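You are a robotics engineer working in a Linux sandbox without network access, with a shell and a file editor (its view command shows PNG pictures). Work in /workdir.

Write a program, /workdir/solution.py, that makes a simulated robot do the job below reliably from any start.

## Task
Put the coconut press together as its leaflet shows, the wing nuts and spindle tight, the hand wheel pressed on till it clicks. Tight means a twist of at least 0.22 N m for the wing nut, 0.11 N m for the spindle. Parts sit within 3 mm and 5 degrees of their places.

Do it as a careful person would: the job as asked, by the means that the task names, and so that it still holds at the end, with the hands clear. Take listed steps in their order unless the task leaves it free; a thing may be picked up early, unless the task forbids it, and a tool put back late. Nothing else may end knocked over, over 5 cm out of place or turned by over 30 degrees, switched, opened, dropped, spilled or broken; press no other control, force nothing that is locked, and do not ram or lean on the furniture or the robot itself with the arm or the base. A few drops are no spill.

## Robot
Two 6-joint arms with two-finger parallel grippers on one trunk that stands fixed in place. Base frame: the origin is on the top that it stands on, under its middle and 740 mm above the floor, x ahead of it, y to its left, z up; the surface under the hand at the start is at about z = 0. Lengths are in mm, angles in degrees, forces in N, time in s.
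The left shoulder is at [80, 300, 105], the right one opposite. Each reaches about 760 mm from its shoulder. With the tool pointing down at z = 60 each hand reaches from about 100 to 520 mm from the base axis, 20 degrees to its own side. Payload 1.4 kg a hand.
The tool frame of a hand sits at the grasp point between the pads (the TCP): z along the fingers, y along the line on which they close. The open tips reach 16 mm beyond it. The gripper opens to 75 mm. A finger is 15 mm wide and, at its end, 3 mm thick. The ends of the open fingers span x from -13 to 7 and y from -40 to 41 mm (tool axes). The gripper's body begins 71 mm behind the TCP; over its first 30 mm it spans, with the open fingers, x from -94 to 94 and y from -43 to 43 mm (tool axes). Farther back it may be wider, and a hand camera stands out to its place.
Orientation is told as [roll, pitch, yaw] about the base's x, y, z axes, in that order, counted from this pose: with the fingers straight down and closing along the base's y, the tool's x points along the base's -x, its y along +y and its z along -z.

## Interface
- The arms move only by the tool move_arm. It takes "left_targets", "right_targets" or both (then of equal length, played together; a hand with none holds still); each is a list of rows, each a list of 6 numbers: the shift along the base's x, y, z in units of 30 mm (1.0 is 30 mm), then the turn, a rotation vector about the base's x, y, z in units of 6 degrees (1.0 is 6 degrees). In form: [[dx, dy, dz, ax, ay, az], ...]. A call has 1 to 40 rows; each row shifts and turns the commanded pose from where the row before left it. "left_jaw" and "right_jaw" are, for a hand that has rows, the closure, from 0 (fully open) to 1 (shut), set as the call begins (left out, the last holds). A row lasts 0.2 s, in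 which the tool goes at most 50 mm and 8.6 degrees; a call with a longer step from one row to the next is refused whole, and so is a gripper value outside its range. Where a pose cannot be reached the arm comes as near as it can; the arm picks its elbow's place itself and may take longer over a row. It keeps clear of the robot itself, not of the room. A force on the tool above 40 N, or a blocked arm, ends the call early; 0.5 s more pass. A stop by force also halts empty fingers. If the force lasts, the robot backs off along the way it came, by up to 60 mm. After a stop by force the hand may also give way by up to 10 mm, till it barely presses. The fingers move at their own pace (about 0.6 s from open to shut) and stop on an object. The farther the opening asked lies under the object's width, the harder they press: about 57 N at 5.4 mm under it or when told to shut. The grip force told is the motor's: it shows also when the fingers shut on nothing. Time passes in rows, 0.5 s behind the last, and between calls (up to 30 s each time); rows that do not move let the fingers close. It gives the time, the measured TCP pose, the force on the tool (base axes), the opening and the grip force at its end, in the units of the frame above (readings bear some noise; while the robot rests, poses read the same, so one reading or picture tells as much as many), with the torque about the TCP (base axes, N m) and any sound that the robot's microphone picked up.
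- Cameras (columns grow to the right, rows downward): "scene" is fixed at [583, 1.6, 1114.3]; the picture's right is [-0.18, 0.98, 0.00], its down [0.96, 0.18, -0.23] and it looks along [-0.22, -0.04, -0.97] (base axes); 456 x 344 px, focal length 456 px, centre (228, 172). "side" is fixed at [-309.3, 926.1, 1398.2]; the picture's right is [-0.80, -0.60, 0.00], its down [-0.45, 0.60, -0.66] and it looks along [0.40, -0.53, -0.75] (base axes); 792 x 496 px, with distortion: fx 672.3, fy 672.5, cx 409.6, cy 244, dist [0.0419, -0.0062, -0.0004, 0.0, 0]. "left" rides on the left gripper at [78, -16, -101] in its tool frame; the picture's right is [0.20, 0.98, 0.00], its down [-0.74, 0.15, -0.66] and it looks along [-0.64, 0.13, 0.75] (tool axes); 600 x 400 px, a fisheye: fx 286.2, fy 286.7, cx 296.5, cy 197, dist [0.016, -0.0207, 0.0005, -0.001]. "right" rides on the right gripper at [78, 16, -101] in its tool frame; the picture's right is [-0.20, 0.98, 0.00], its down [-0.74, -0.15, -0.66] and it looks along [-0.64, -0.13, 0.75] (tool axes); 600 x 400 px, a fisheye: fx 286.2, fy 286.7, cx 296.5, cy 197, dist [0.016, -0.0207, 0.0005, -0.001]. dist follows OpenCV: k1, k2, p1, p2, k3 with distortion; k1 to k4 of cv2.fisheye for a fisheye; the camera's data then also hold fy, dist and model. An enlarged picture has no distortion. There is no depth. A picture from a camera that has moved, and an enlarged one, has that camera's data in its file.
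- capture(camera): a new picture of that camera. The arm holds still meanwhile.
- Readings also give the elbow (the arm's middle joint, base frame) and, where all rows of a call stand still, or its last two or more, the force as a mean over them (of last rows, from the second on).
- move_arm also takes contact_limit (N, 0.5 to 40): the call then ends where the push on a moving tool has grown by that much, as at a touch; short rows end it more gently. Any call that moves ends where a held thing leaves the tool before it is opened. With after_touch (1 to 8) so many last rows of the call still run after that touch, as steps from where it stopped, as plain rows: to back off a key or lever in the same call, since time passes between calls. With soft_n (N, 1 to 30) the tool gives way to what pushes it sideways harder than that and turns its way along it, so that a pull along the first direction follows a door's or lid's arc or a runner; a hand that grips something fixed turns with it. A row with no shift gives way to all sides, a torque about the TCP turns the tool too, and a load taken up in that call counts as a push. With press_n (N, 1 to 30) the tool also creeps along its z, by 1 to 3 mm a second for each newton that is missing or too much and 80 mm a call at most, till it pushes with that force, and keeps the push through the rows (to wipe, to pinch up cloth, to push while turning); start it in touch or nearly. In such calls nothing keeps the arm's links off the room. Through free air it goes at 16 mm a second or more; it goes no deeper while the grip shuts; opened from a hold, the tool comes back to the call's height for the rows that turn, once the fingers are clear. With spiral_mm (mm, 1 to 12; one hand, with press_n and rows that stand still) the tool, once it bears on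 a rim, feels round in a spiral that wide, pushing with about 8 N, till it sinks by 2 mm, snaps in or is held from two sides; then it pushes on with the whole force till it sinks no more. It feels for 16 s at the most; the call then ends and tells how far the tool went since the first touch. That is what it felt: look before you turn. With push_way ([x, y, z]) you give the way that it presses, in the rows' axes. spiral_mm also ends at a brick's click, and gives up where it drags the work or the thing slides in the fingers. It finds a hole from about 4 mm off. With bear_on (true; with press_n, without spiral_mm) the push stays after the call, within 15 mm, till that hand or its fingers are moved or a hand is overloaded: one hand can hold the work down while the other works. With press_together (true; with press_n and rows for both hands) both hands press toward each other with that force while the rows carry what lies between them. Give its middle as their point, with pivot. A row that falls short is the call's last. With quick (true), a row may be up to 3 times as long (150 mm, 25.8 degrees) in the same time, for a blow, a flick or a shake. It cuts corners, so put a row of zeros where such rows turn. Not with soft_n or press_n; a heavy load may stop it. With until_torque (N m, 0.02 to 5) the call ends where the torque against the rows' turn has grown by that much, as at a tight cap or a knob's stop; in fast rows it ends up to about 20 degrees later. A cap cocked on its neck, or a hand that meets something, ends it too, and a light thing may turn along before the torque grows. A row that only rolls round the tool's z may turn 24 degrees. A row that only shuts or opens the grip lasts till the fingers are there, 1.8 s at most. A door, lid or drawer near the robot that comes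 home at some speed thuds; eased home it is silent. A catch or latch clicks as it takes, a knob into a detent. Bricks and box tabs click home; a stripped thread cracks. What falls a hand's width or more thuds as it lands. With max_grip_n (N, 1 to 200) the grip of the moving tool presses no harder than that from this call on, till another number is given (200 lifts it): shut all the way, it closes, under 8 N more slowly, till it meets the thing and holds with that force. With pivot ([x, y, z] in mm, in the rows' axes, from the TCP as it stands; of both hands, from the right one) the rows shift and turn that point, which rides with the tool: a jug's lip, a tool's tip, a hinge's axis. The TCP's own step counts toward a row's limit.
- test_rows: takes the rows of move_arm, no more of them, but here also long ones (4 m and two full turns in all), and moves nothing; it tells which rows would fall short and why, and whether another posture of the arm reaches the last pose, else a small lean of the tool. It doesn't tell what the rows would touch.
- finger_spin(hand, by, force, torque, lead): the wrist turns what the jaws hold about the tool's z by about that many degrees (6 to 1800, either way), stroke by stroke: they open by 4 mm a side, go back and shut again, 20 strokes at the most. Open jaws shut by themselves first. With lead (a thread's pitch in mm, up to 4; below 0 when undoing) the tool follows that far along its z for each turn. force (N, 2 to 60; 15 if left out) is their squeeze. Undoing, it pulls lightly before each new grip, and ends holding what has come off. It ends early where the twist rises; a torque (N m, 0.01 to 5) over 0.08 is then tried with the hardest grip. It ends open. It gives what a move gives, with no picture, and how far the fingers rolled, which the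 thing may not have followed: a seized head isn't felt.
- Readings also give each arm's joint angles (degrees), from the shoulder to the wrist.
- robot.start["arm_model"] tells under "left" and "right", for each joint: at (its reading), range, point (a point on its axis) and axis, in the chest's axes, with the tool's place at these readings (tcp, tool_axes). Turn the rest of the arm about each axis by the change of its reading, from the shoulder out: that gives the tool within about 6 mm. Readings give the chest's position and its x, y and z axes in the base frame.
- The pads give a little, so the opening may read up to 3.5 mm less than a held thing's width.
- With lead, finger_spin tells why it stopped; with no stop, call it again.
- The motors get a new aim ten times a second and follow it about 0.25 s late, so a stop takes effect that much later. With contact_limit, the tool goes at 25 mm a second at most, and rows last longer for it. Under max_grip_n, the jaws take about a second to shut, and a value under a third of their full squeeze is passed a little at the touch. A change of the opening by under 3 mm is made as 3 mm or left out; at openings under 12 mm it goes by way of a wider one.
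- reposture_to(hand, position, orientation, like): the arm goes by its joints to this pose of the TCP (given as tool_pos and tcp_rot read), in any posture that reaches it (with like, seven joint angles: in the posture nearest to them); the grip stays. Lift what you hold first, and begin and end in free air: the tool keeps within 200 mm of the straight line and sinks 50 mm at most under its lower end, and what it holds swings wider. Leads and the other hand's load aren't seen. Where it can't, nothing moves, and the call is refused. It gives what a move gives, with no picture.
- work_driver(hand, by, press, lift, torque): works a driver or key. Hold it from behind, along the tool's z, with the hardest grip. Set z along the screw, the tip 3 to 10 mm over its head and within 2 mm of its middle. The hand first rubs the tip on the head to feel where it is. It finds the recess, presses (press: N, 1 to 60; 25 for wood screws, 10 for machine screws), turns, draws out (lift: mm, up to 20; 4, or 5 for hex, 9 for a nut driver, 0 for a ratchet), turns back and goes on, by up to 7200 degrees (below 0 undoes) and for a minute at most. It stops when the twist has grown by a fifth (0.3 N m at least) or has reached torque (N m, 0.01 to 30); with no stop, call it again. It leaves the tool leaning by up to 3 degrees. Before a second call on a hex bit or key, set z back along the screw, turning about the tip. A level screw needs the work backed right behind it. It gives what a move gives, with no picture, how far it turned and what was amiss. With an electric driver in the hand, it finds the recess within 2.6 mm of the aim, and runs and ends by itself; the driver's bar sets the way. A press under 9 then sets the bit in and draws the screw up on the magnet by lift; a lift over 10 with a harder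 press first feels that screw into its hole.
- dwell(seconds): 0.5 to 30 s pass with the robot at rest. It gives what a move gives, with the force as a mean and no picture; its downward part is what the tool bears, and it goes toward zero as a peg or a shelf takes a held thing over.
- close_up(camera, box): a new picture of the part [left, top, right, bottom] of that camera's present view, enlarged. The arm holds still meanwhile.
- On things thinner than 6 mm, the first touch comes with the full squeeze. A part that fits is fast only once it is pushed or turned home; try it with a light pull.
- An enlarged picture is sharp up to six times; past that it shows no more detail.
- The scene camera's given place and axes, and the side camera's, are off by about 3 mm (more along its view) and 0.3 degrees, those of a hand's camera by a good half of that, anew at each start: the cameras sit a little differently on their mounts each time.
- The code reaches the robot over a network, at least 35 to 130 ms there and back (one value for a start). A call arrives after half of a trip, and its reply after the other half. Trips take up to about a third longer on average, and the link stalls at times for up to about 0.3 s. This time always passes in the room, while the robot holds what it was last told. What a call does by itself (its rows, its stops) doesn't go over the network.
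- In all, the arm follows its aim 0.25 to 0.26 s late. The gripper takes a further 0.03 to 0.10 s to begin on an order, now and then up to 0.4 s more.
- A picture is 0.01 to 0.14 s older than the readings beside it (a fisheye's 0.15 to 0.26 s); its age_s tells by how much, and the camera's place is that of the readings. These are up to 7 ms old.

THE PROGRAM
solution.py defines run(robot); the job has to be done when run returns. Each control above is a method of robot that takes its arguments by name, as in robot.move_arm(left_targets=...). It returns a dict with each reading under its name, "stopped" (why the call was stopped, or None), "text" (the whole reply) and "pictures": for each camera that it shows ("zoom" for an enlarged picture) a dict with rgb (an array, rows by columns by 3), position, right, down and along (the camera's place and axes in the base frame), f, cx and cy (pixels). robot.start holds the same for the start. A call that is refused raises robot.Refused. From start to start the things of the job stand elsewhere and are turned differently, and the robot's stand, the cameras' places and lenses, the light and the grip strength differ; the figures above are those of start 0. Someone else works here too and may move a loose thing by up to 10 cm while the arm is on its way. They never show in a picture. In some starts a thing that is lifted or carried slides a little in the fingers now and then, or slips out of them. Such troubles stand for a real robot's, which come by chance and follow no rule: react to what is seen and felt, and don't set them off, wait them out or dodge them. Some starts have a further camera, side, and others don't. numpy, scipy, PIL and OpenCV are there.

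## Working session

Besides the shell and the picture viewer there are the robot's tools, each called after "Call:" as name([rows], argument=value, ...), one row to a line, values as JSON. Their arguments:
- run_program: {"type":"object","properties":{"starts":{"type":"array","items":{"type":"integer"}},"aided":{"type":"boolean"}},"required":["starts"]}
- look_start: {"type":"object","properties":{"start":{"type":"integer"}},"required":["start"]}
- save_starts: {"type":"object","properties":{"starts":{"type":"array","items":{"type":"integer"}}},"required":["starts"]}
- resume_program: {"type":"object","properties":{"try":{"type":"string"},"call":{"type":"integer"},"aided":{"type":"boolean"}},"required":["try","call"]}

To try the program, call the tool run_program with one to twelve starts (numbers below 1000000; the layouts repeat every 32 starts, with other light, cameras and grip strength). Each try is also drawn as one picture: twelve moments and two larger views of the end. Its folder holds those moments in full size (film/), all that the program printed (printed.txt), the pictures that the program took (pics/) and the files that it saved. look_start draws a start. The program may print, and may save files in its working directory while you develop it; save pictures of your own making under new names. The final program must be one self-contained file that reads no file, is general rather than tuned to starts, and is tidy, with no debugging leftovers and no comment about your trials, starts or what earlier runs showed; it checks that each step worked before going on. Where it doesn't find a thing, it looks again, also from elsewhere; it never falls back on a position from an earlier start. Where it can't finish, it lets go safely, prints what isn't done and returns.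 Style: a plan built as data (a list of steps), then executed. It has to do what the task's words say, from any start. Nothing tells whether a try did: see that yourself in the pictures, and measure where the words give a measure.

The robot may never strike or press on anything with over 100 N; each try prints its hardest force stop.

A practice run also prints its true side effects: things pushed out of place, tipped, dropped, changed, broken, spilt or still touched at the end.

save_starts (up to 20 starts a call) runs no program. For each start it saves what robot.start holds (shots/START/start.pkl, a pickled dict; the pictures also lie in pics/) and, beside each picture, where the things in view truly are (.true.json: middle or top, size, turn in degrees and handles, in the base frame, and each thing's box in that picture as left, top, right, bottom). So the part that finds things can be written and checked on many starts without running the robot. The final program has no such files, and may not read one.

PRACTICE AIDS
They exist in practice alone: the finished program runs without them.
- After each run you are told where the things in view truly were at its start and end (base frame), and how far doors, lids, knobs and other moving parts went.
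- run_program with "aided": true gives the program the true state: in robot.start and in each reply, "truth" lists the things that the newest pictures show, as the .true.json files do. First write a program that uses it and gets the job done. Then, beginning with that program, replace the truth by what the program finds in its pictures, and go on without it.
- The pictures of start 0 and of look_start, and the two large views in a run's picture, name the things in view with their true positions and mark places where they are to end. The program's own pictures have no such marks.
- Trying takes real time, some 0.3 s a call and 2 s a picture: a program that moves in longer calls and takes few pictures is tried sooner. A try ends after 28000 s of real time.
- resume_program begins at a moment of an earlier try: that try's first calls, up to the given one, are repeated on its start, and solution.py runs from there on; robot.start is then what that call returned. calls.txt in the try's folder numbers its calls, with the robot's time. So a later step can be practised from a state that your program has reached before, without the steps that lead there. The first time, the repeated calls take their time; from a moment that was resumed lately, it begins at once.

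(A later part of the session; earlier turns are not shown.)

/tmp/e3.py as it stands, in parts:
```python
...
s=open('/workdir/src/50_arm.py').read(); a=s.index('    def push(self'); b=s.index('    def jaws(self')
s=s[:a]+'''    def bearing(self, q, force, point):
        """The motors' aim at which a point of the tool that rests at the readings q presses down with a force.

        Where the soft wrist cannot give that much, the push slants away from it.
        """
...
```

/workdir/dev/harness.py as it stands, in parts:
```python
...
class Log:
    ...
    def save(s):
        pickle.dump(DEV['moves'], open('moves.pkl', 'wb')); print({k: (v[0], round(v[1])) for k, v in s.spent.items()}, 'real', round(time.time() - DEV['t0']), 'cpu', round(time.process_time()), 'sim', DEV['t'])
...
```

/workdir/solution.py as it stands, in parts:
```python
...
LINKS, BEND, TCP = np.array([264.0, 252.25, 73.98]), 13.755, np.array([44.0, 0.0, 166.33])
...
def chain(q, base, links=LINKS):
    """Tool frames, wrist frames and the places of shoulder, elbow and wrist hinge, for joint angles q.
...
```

View /tmp/ends.png

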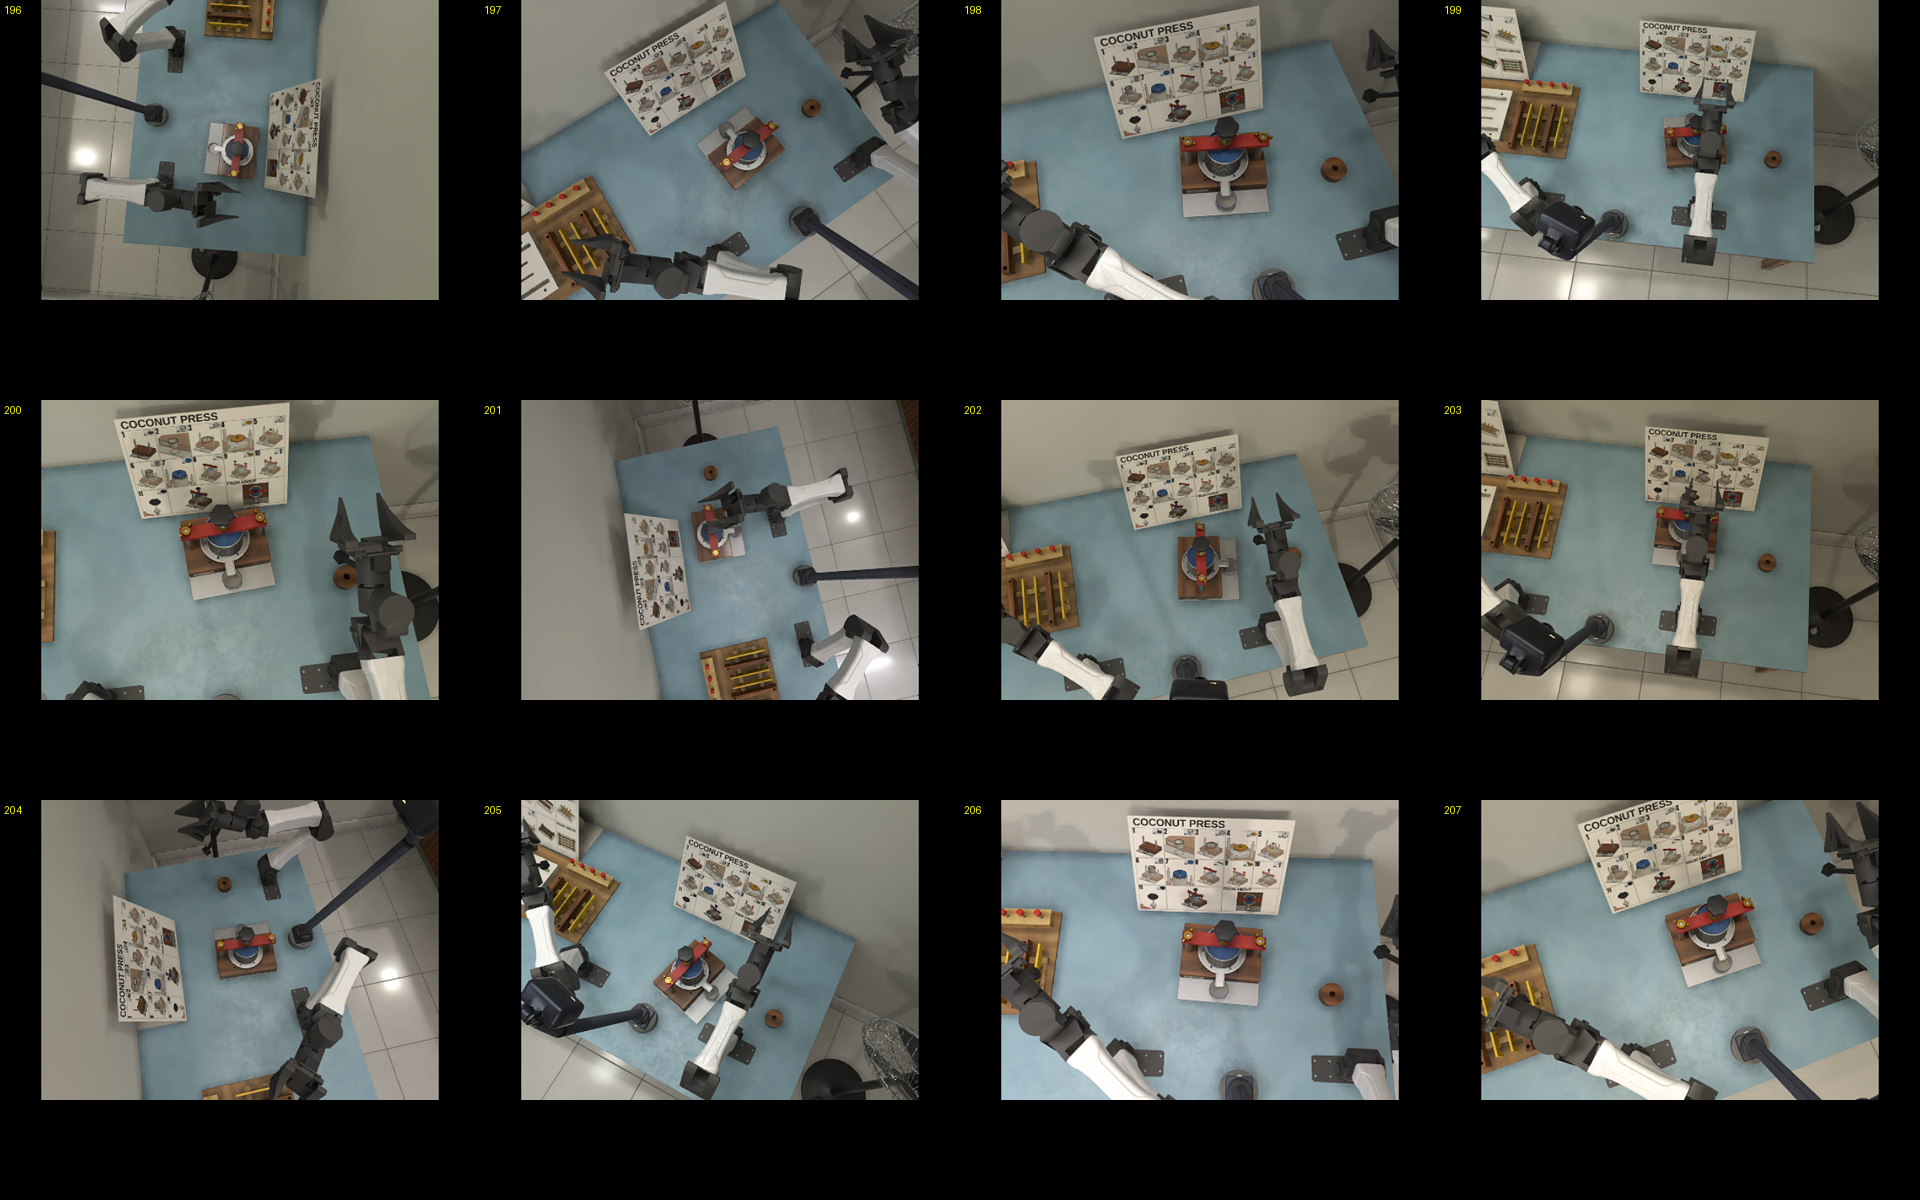

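View /workdir/runs/043_start204/film.png

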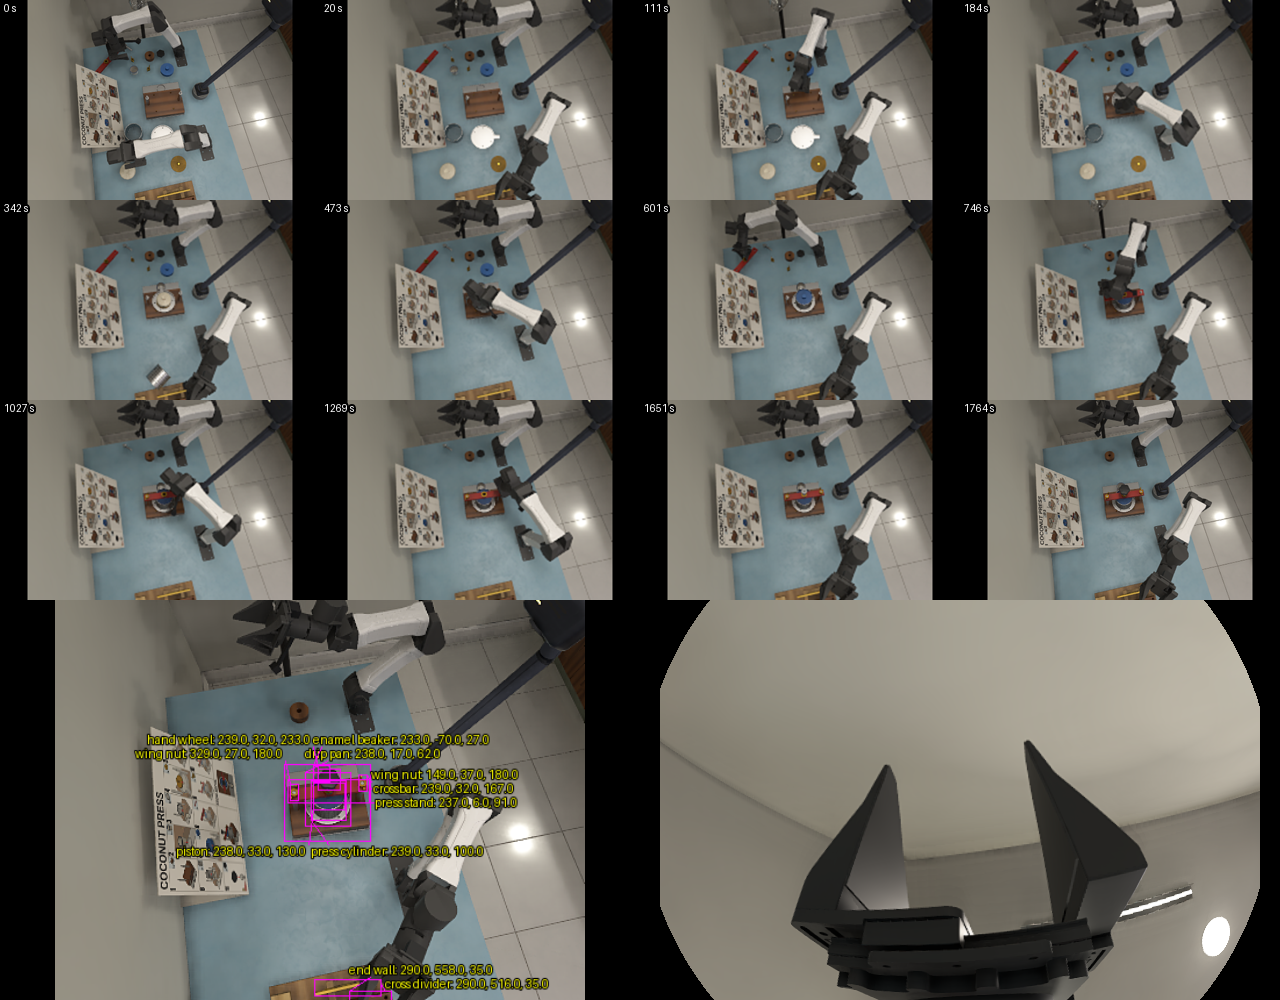

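```bash
cd /workdir && grep -n -A32 "def park" src/80_moves.py; grep -n -B1 -A12 "PARK\|def parking\|def rests" src/*.py | head -80; cmp solution.py dev/final_v1.py && cmp solution.py runs/043_start199/solution.py && echo same
```

```text
33:    def park(self, arm, turn=None):
34-        turn = self.PARKINGS[0][self.arms.index(arm)] if turn is None else turn
35-        rest = REST + turn * np.eye(6)[0]
36-        if travel(arm.q + arm.bias, rest) > 60:
37-            self.drive(arm, rest, pace=46)
38-
39-    def clear_for(self, arm):
40-        self.park(arm.other)
41-
42-    def viewpoint(self, arm, target, distance, steep):
43-        """True joint angles from which the hand's camera sees the target past its fingers; None if there are none."""
44-        camera, room, count = inv(arm.pose()) @ arm.camera.pose(), Room(self.world, arm, alone=True), 3000
45-        turn, pitch, side = self.random.uniform((-180, -80, -35), (180, 30, 35), (count, 3)).T
46-        R = spin(2, turn) @ spin(1, pitch) @ spin(0, side) @ DOWN
47-        sight = R @ unit(camera[:3, 2] - 0.25 * camera[:3, 1])
48-        eyes = target - distance * self.random.uniform(0.8, 1.3, (count, 1)) * sight
49-        q = joints_for(frame(eyes - R @ camera[:3, 3], R), arm.base)
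50-        merit = -steep * sight[:, 2] - travel(q, arm.q) / 5000
51-        left = np.flatnonzero((arm.ease(q) > 8) & (sight[:, 2] < -0.4) & (np.abs(q[:, 0]) < 110))
52-        left = left[np.argsort(-merit[left])][:200]
53-        for k in left[room.clearance(q[left]) > (30 if arm.calibrated else 55)] if len(left) else ():
54-            if not any(shape.hides(apply(back, [target - 60 * sight[k]]), apply(back, eyes[k]))[0]
55-                       for shape, back, _ in room.shapes):
56-                return q[k]
57-        return None
58-
59-    def face(self, target, distance, steep=1.0, arms=None):
60-        """Turn the camera of the nearest hand that can on a point; gives that arm, or None."""
61-        for arm in arms or sorted(self.arms, key=lambda arm: np.linalg.norm(arm.base - target)):
62-            q = self.viewpoint(arm, target, distance, steep) if arms or arm.calibrated else None
63-            if q is not None:
64-                self.clear_for(arm)
65-                self.drive(arm, q, gap=OPENING)
src/50_arm.py-6-REST = np.array([0, -45, 135, -25, 0, 0.0])
src/50_arm.py:7:PARKED = {"left": REST + [45, 0, 0, 0, 0, 0], "right": REST}
src/50_arm.py-8-
src/50_arm.py-9-
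src/50_arm.py-10-def chain(q, base, links=LINKS):
src/50_arm.py-11-    """Tool frames, wrist frames and the places of shoulder, elbow and wrist hinge, for joint angles q.
src/50_arm.py-12-
src/50_arm.py-13-    The joints are: turn of the arm, shoulder, elbow, wrist pitch, wrist side, roll.
src/50_arm.py-14-    """
src/50_arm.py-15-    swing = spin(2, q[..., 0])
src/50_arm.py-16-    pitch = [q[..., 1], q[..., 1] + q[..., 2] - BEND, q[..., 1] + q[..., 2] + q[..., 3]]
src/50_arm.py-17-    points = [base + 20 * swing[..., 0]]
src/50_arm.py-18-    for angle, length in zip(pitch, links):
src/50_arm.py-19-        R = swing @ spin(1, angle)
--
src/70_plan.py-13-        self.shapes = [(shape, inv(pose), apply(pose, shape.centre)) for shape, pose in shapes]
src/70_plan.py:14:        self.beware_of(arm.other.balls(PARKED[arm.other.name], arm.other.gap) if alone else arm.other.bulk())
src/70_plan.py-15-        reach = np.vstack([AREA[world.top > 0], [(0, -410)]] + [apply(pose, shape.corners)[:, :2]
src/70_plan.py-16-                                                                for shape, pose in world.shapes()])
src/70_plan.py-17-        self.far, self.right = max(reach[:, 0].max(), 600) + 10, reach[:, 1].min() - 80
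src/70_plan.py-18-
src/70_plan.py-19-    def beware_of(self, balls):
src/70_plan.py-20-        """Take these for the other arm."""
src/70_plan.py-21-        self.other = balls[balls[:, 3] > 9]
src/70_plan.py-22-
src/70_plan.py-23-    def apart(self, points):
src/70_plan.py-24-        """How far points lie from the things and the room's walls."""
src/70_plan.py-25-        gaps, square = np.minimum(self.far - points[:, 0], points[:, 1] - self.right), (points ** 2).sum(1)
src/70_plan.py-26-        for shape, back, centre in self.shapes:
--
src/80_moves.py-4-    """Moves the arms through free air, and keeps the picture of the table up to date."""
src/80_moves.py:5:    PARKINGS = ((45, 0), (0, 40), (70, 15), (20, -12))         # turns of the left and the right arm
src/80_moves.py-6-
src/80_moves.py-7-    def __init__(self, robot):
src/80_moves.py-8-        self.world, self.random = World(robot), np.random.default_rng(1)
src/80_moves.py-9-        self.arms = self.world.arms
src/80_moves.py-10-
src/80_moves.py-11-    def drive(self, arm, joints, last=None, **options):
src/80_moves.py-12-        """Go round all that is in the way to true joint angles; last is the reading to end at."""
src/80_moves.py-13-        route = Room(self.world, arm).route(joints, 20 if arm.calibrated else 40)
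src/80_moves.py-14-        path = [q - arm.bias for q in route]
src/80_moves.py-15-        arm.glide(path if last is None else path[:-1] + [last], **options)
src/80_moves.py-16-
src/80_moves.py-17-    def go(self, arm, goal, **options):
--
src/80_moves.py-33-    def park(self, arm, turn=None):
src/80_moves.py:34:        turn = self.PARKINGS[0][self.arms.index(arm)] if turn is None else turn
src/80_moves.py-35-        rest = REST + turn * np.eye(6)[0]
src/80_moves.py-36-        if travel(arm.q + arm.bias, rest) > 60:
src/80_moves.py-37-            self.drive(arm, rest, pace=46)
src/80_moves.py-38-
src/80_moves.py-39-    def clear_for(self, arm):
src/80_moves.py-40-        self.park(arm.other)
src/80_moves.py-41-
src/80_moves.py-42-    def viewpoint(self, arm, target, distance, steep):
src/80_moves.py-43-        """True joint angles from which the hand's camera sees the target past its fingers; None if there are none."""
src/80_moves.py-44-        camera, room, count = inv(arm.pose()) @ arm.camera.pose(), Room(self.world, arm, alone=True), 3000
src/80_moves.py-45-        turn, pitch, side = self.random.uniform((-180, -80, -35), (180, 30, 35), (count, 3)).T
src/80_moves.py-46-        R = spin(2, turn) @ spin(1, pitch) @ spin(0, side) @ DOWN
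--
src/80_moves.py-86-        world = self.world
src/80_moves.py:87:        for turns_ in self.PARKINGS:
src/80_moves.py-88-            for arm, turn in zip(self.arms, turns_):
src/80_moves.py-89-                self.park(arm, turn)
src/80_moves.py-90-            for camera in world.fixed:
src/80_moves.py-91-                world.find(camera, self.missing())
src/80_moves.py-92-                for thing in world.things.values():
src/80_moves.py-93-                    if thing.known and thing not in world.met[camera.name] and world.look_at(camera, thing):
src/80_moves.py-94-                        world.met[camera.name].add(thing)
src/80_moves.py-95-            if not self.missing():
src/80_moves.py-96-                break
src/80_moves.py-97-        world.note_clutter()
src/80_moves.py-98-
src/80_moves.py-99-    def explore(self):
--
src/82_fallen.py-128-        """Cameras with one new view of the table after another."""
src/82_fallen.py:129:        for turns_ in self.PARKINGS:
src/82_fallen.py-130-            for arm, turn in zip(self.arms, turns_):
src/82_fallen.py-131-                self.park(arm, turn)
src/82_fallen.py-132-            if self.world["leaflet"].known:                 # a falling part may have pushed it
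same
```

View /workdir/runs/043_start203/film.png

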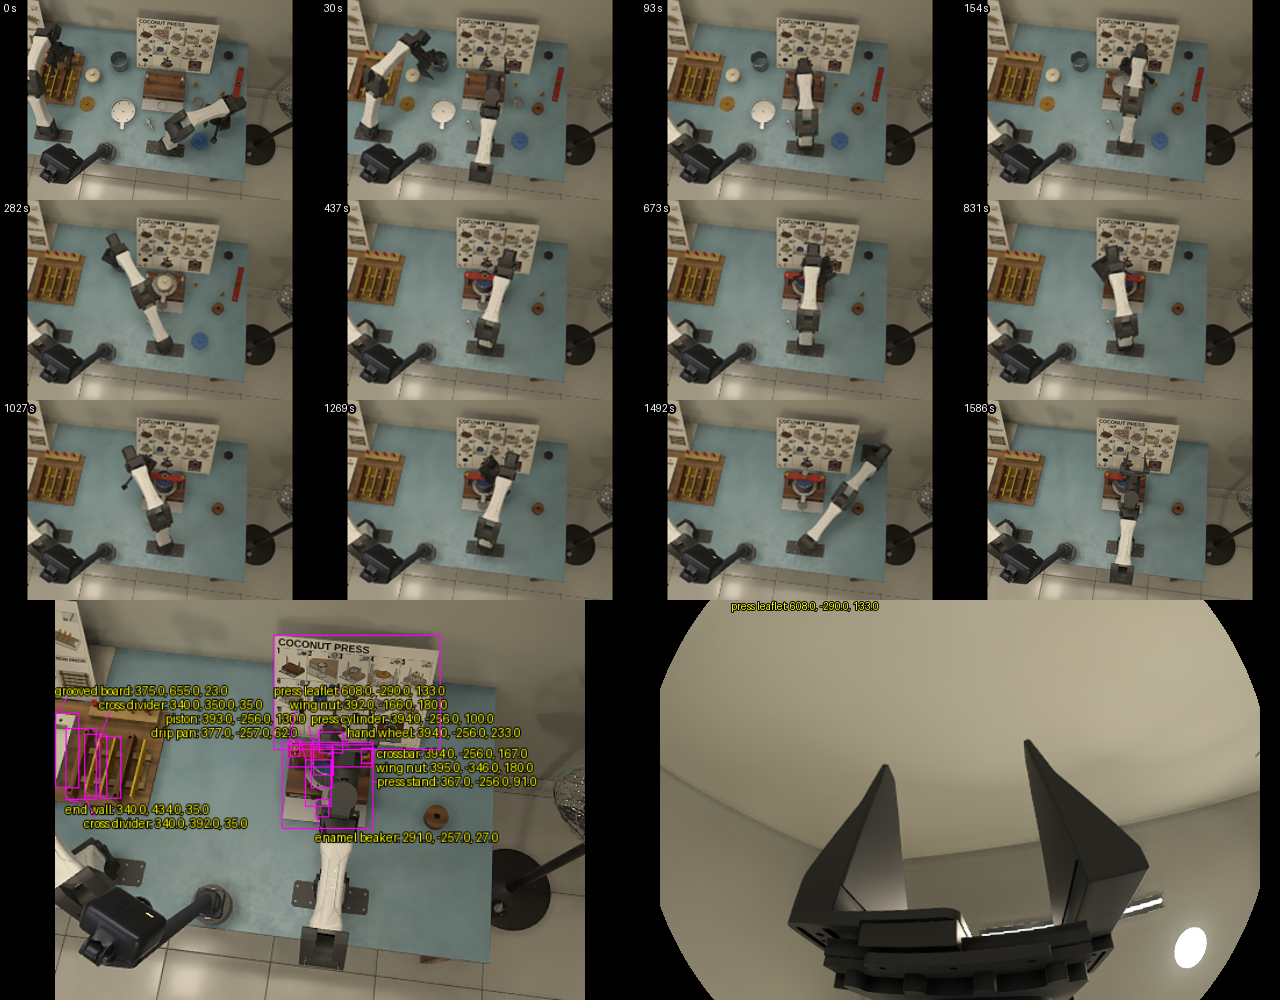

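```bash
cd /workdir && python3 - <<'E'
import numpy as np, importlib.util
sp=importlib.util.spec_from_file_location('s','solution.py'); s=importlib.util.module_from_spec(sp); sp.loader.exec_module(s)
out=s.chain(s.REST,np.array([60,-300,105.]))
print('parked TCP',out[0][:3,3].round(),'fingers',out[0][:3,2].round(2)); print([np.round(p) for p in out[2]])
E
rm -rf __pycache__; ls runs/043_start203/pics | wc -l; ls runs/043_start203/pics | sed -n '1,10p'; for s in 202 203 204; do awk '$2>230 && $2<480' runs/043_start$s/calls.txt | sed -n '1p;$p'; done
```

```text
parked TCP [ 375. -300.  413.] fingers [0.91 0.   0.42]
[array([  80., -300.,  105.]), array([-107., -300.,  292.]), array([ 138., -300.,  352.])]
1074
000_left.json
000_left.png
000_right.json
000_right.png
000_scene.json
000_scene.png
000_side.json
000_side.png
001_left.json
001_left.png
244 230.7 s move_arm
524 476.2 s close_up
229 233.2 s move_arm
515 477.6 s move_arm
243 230.2 s close_up
419 479.8 s close_up
```

```bash
cd /workdir && python3 - <<'E'
from PIL import Image, ImageDraw
import glob, re, json
# close-ups of the press between the pan and the piston, in the runs whose end list lacks the sieve or the bag
W=Image.new('RGB',(8*240,3*240))
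for r,(s,lo,hi) in enumerate(((202,170,345),(203,180,330),(204,170,290))):
    fs=[f for f in sorted(glob.glob('runs/043_start%d/pics/*zoom*.png'%s),key=lambda f:int(re.findall(r'/(\d+)_',f)[-1]))]
    nums=[int(re.findall(r'/(\d+)_',f)[-1]) for f in fs]
    print(s,len(fs),nums[0],nums[-1],fs[40][-24:])
E
```

```text
202 416 4 983 art202/pics/055_zoom.png
203 442 4 1112 art203/pics/068_zoom.png
204 446 4 1122 art204/pics/067_zoom.png
```

```bash
cd /workdir && python3 - <<'E'
from PIL import Image, ImageDraw
import glob, re
import numpy as np
W=Image.new('RGB',(12*160,6*160))
for r,(s,lo,hi) in enumerate(((202,210,350),(203,230,380),(204,210,350))):
    fs=sorted(glob.glob('runs/043_start%d/pics/*zoom*.png'%s),key=lambda f:int(re.findall(r'/(\d+)_',f)[-1]))
    fs=[f for f in fs if lo<=int(re.findall(r'/(\d+)_',f)[-1])<=hi]
    for i,k in enumerate(np.linspace(0,len(fs)-1,24).astype(int)):
        p=((i%12)*160,(2*r+i//12)*160)
        W.paste(Image.open(fs[k]).convert('RGB').resize((160,160)),p); ImageDraw.Draw(W).text((p[0]+2,p[1]+2),'%d/%s'%(s,re.findall(r'/(\d+)_',fs[k])[-1]),fill=(255,255,0))
W.save('/tmp/m.png')
E
```

```text
(no output)
```

View /tmp/m.png

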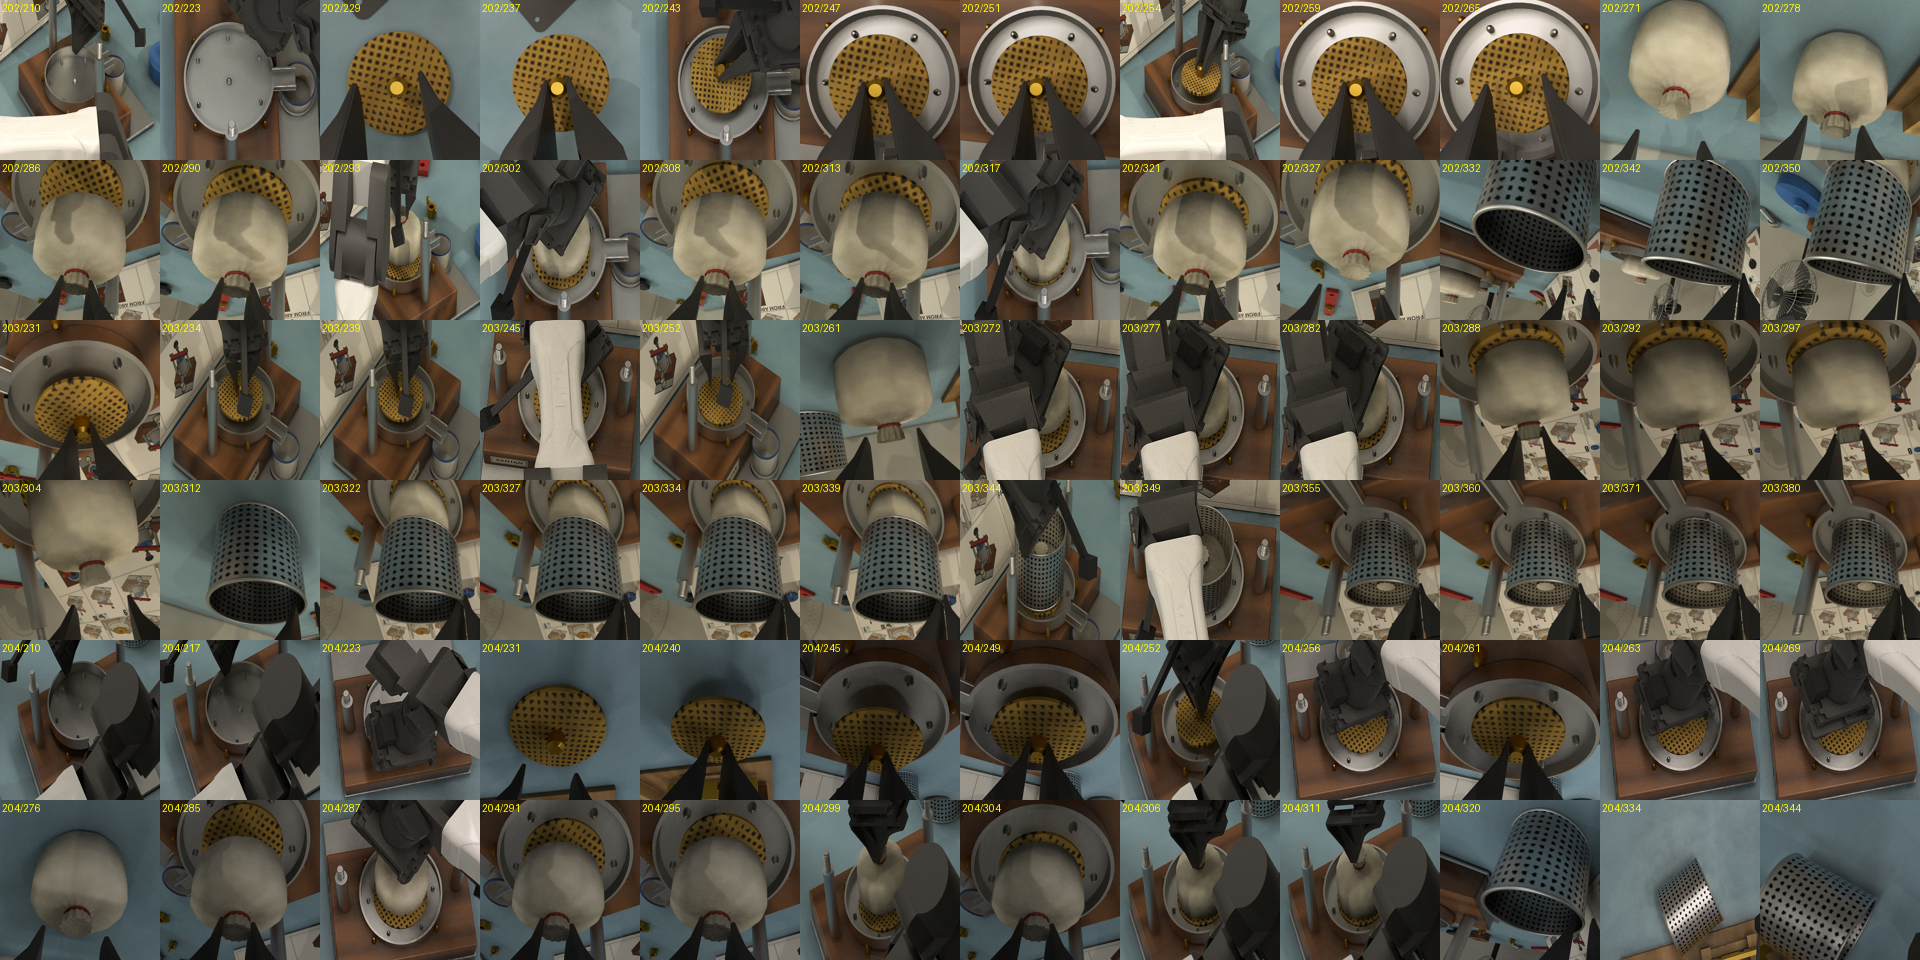

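```bash
cd /workdir
df -h /workdir | tail -1; cmp solution.py dev/final_v1.py
```

```text
/dev/vda        252G   47G   35G  58% /
```

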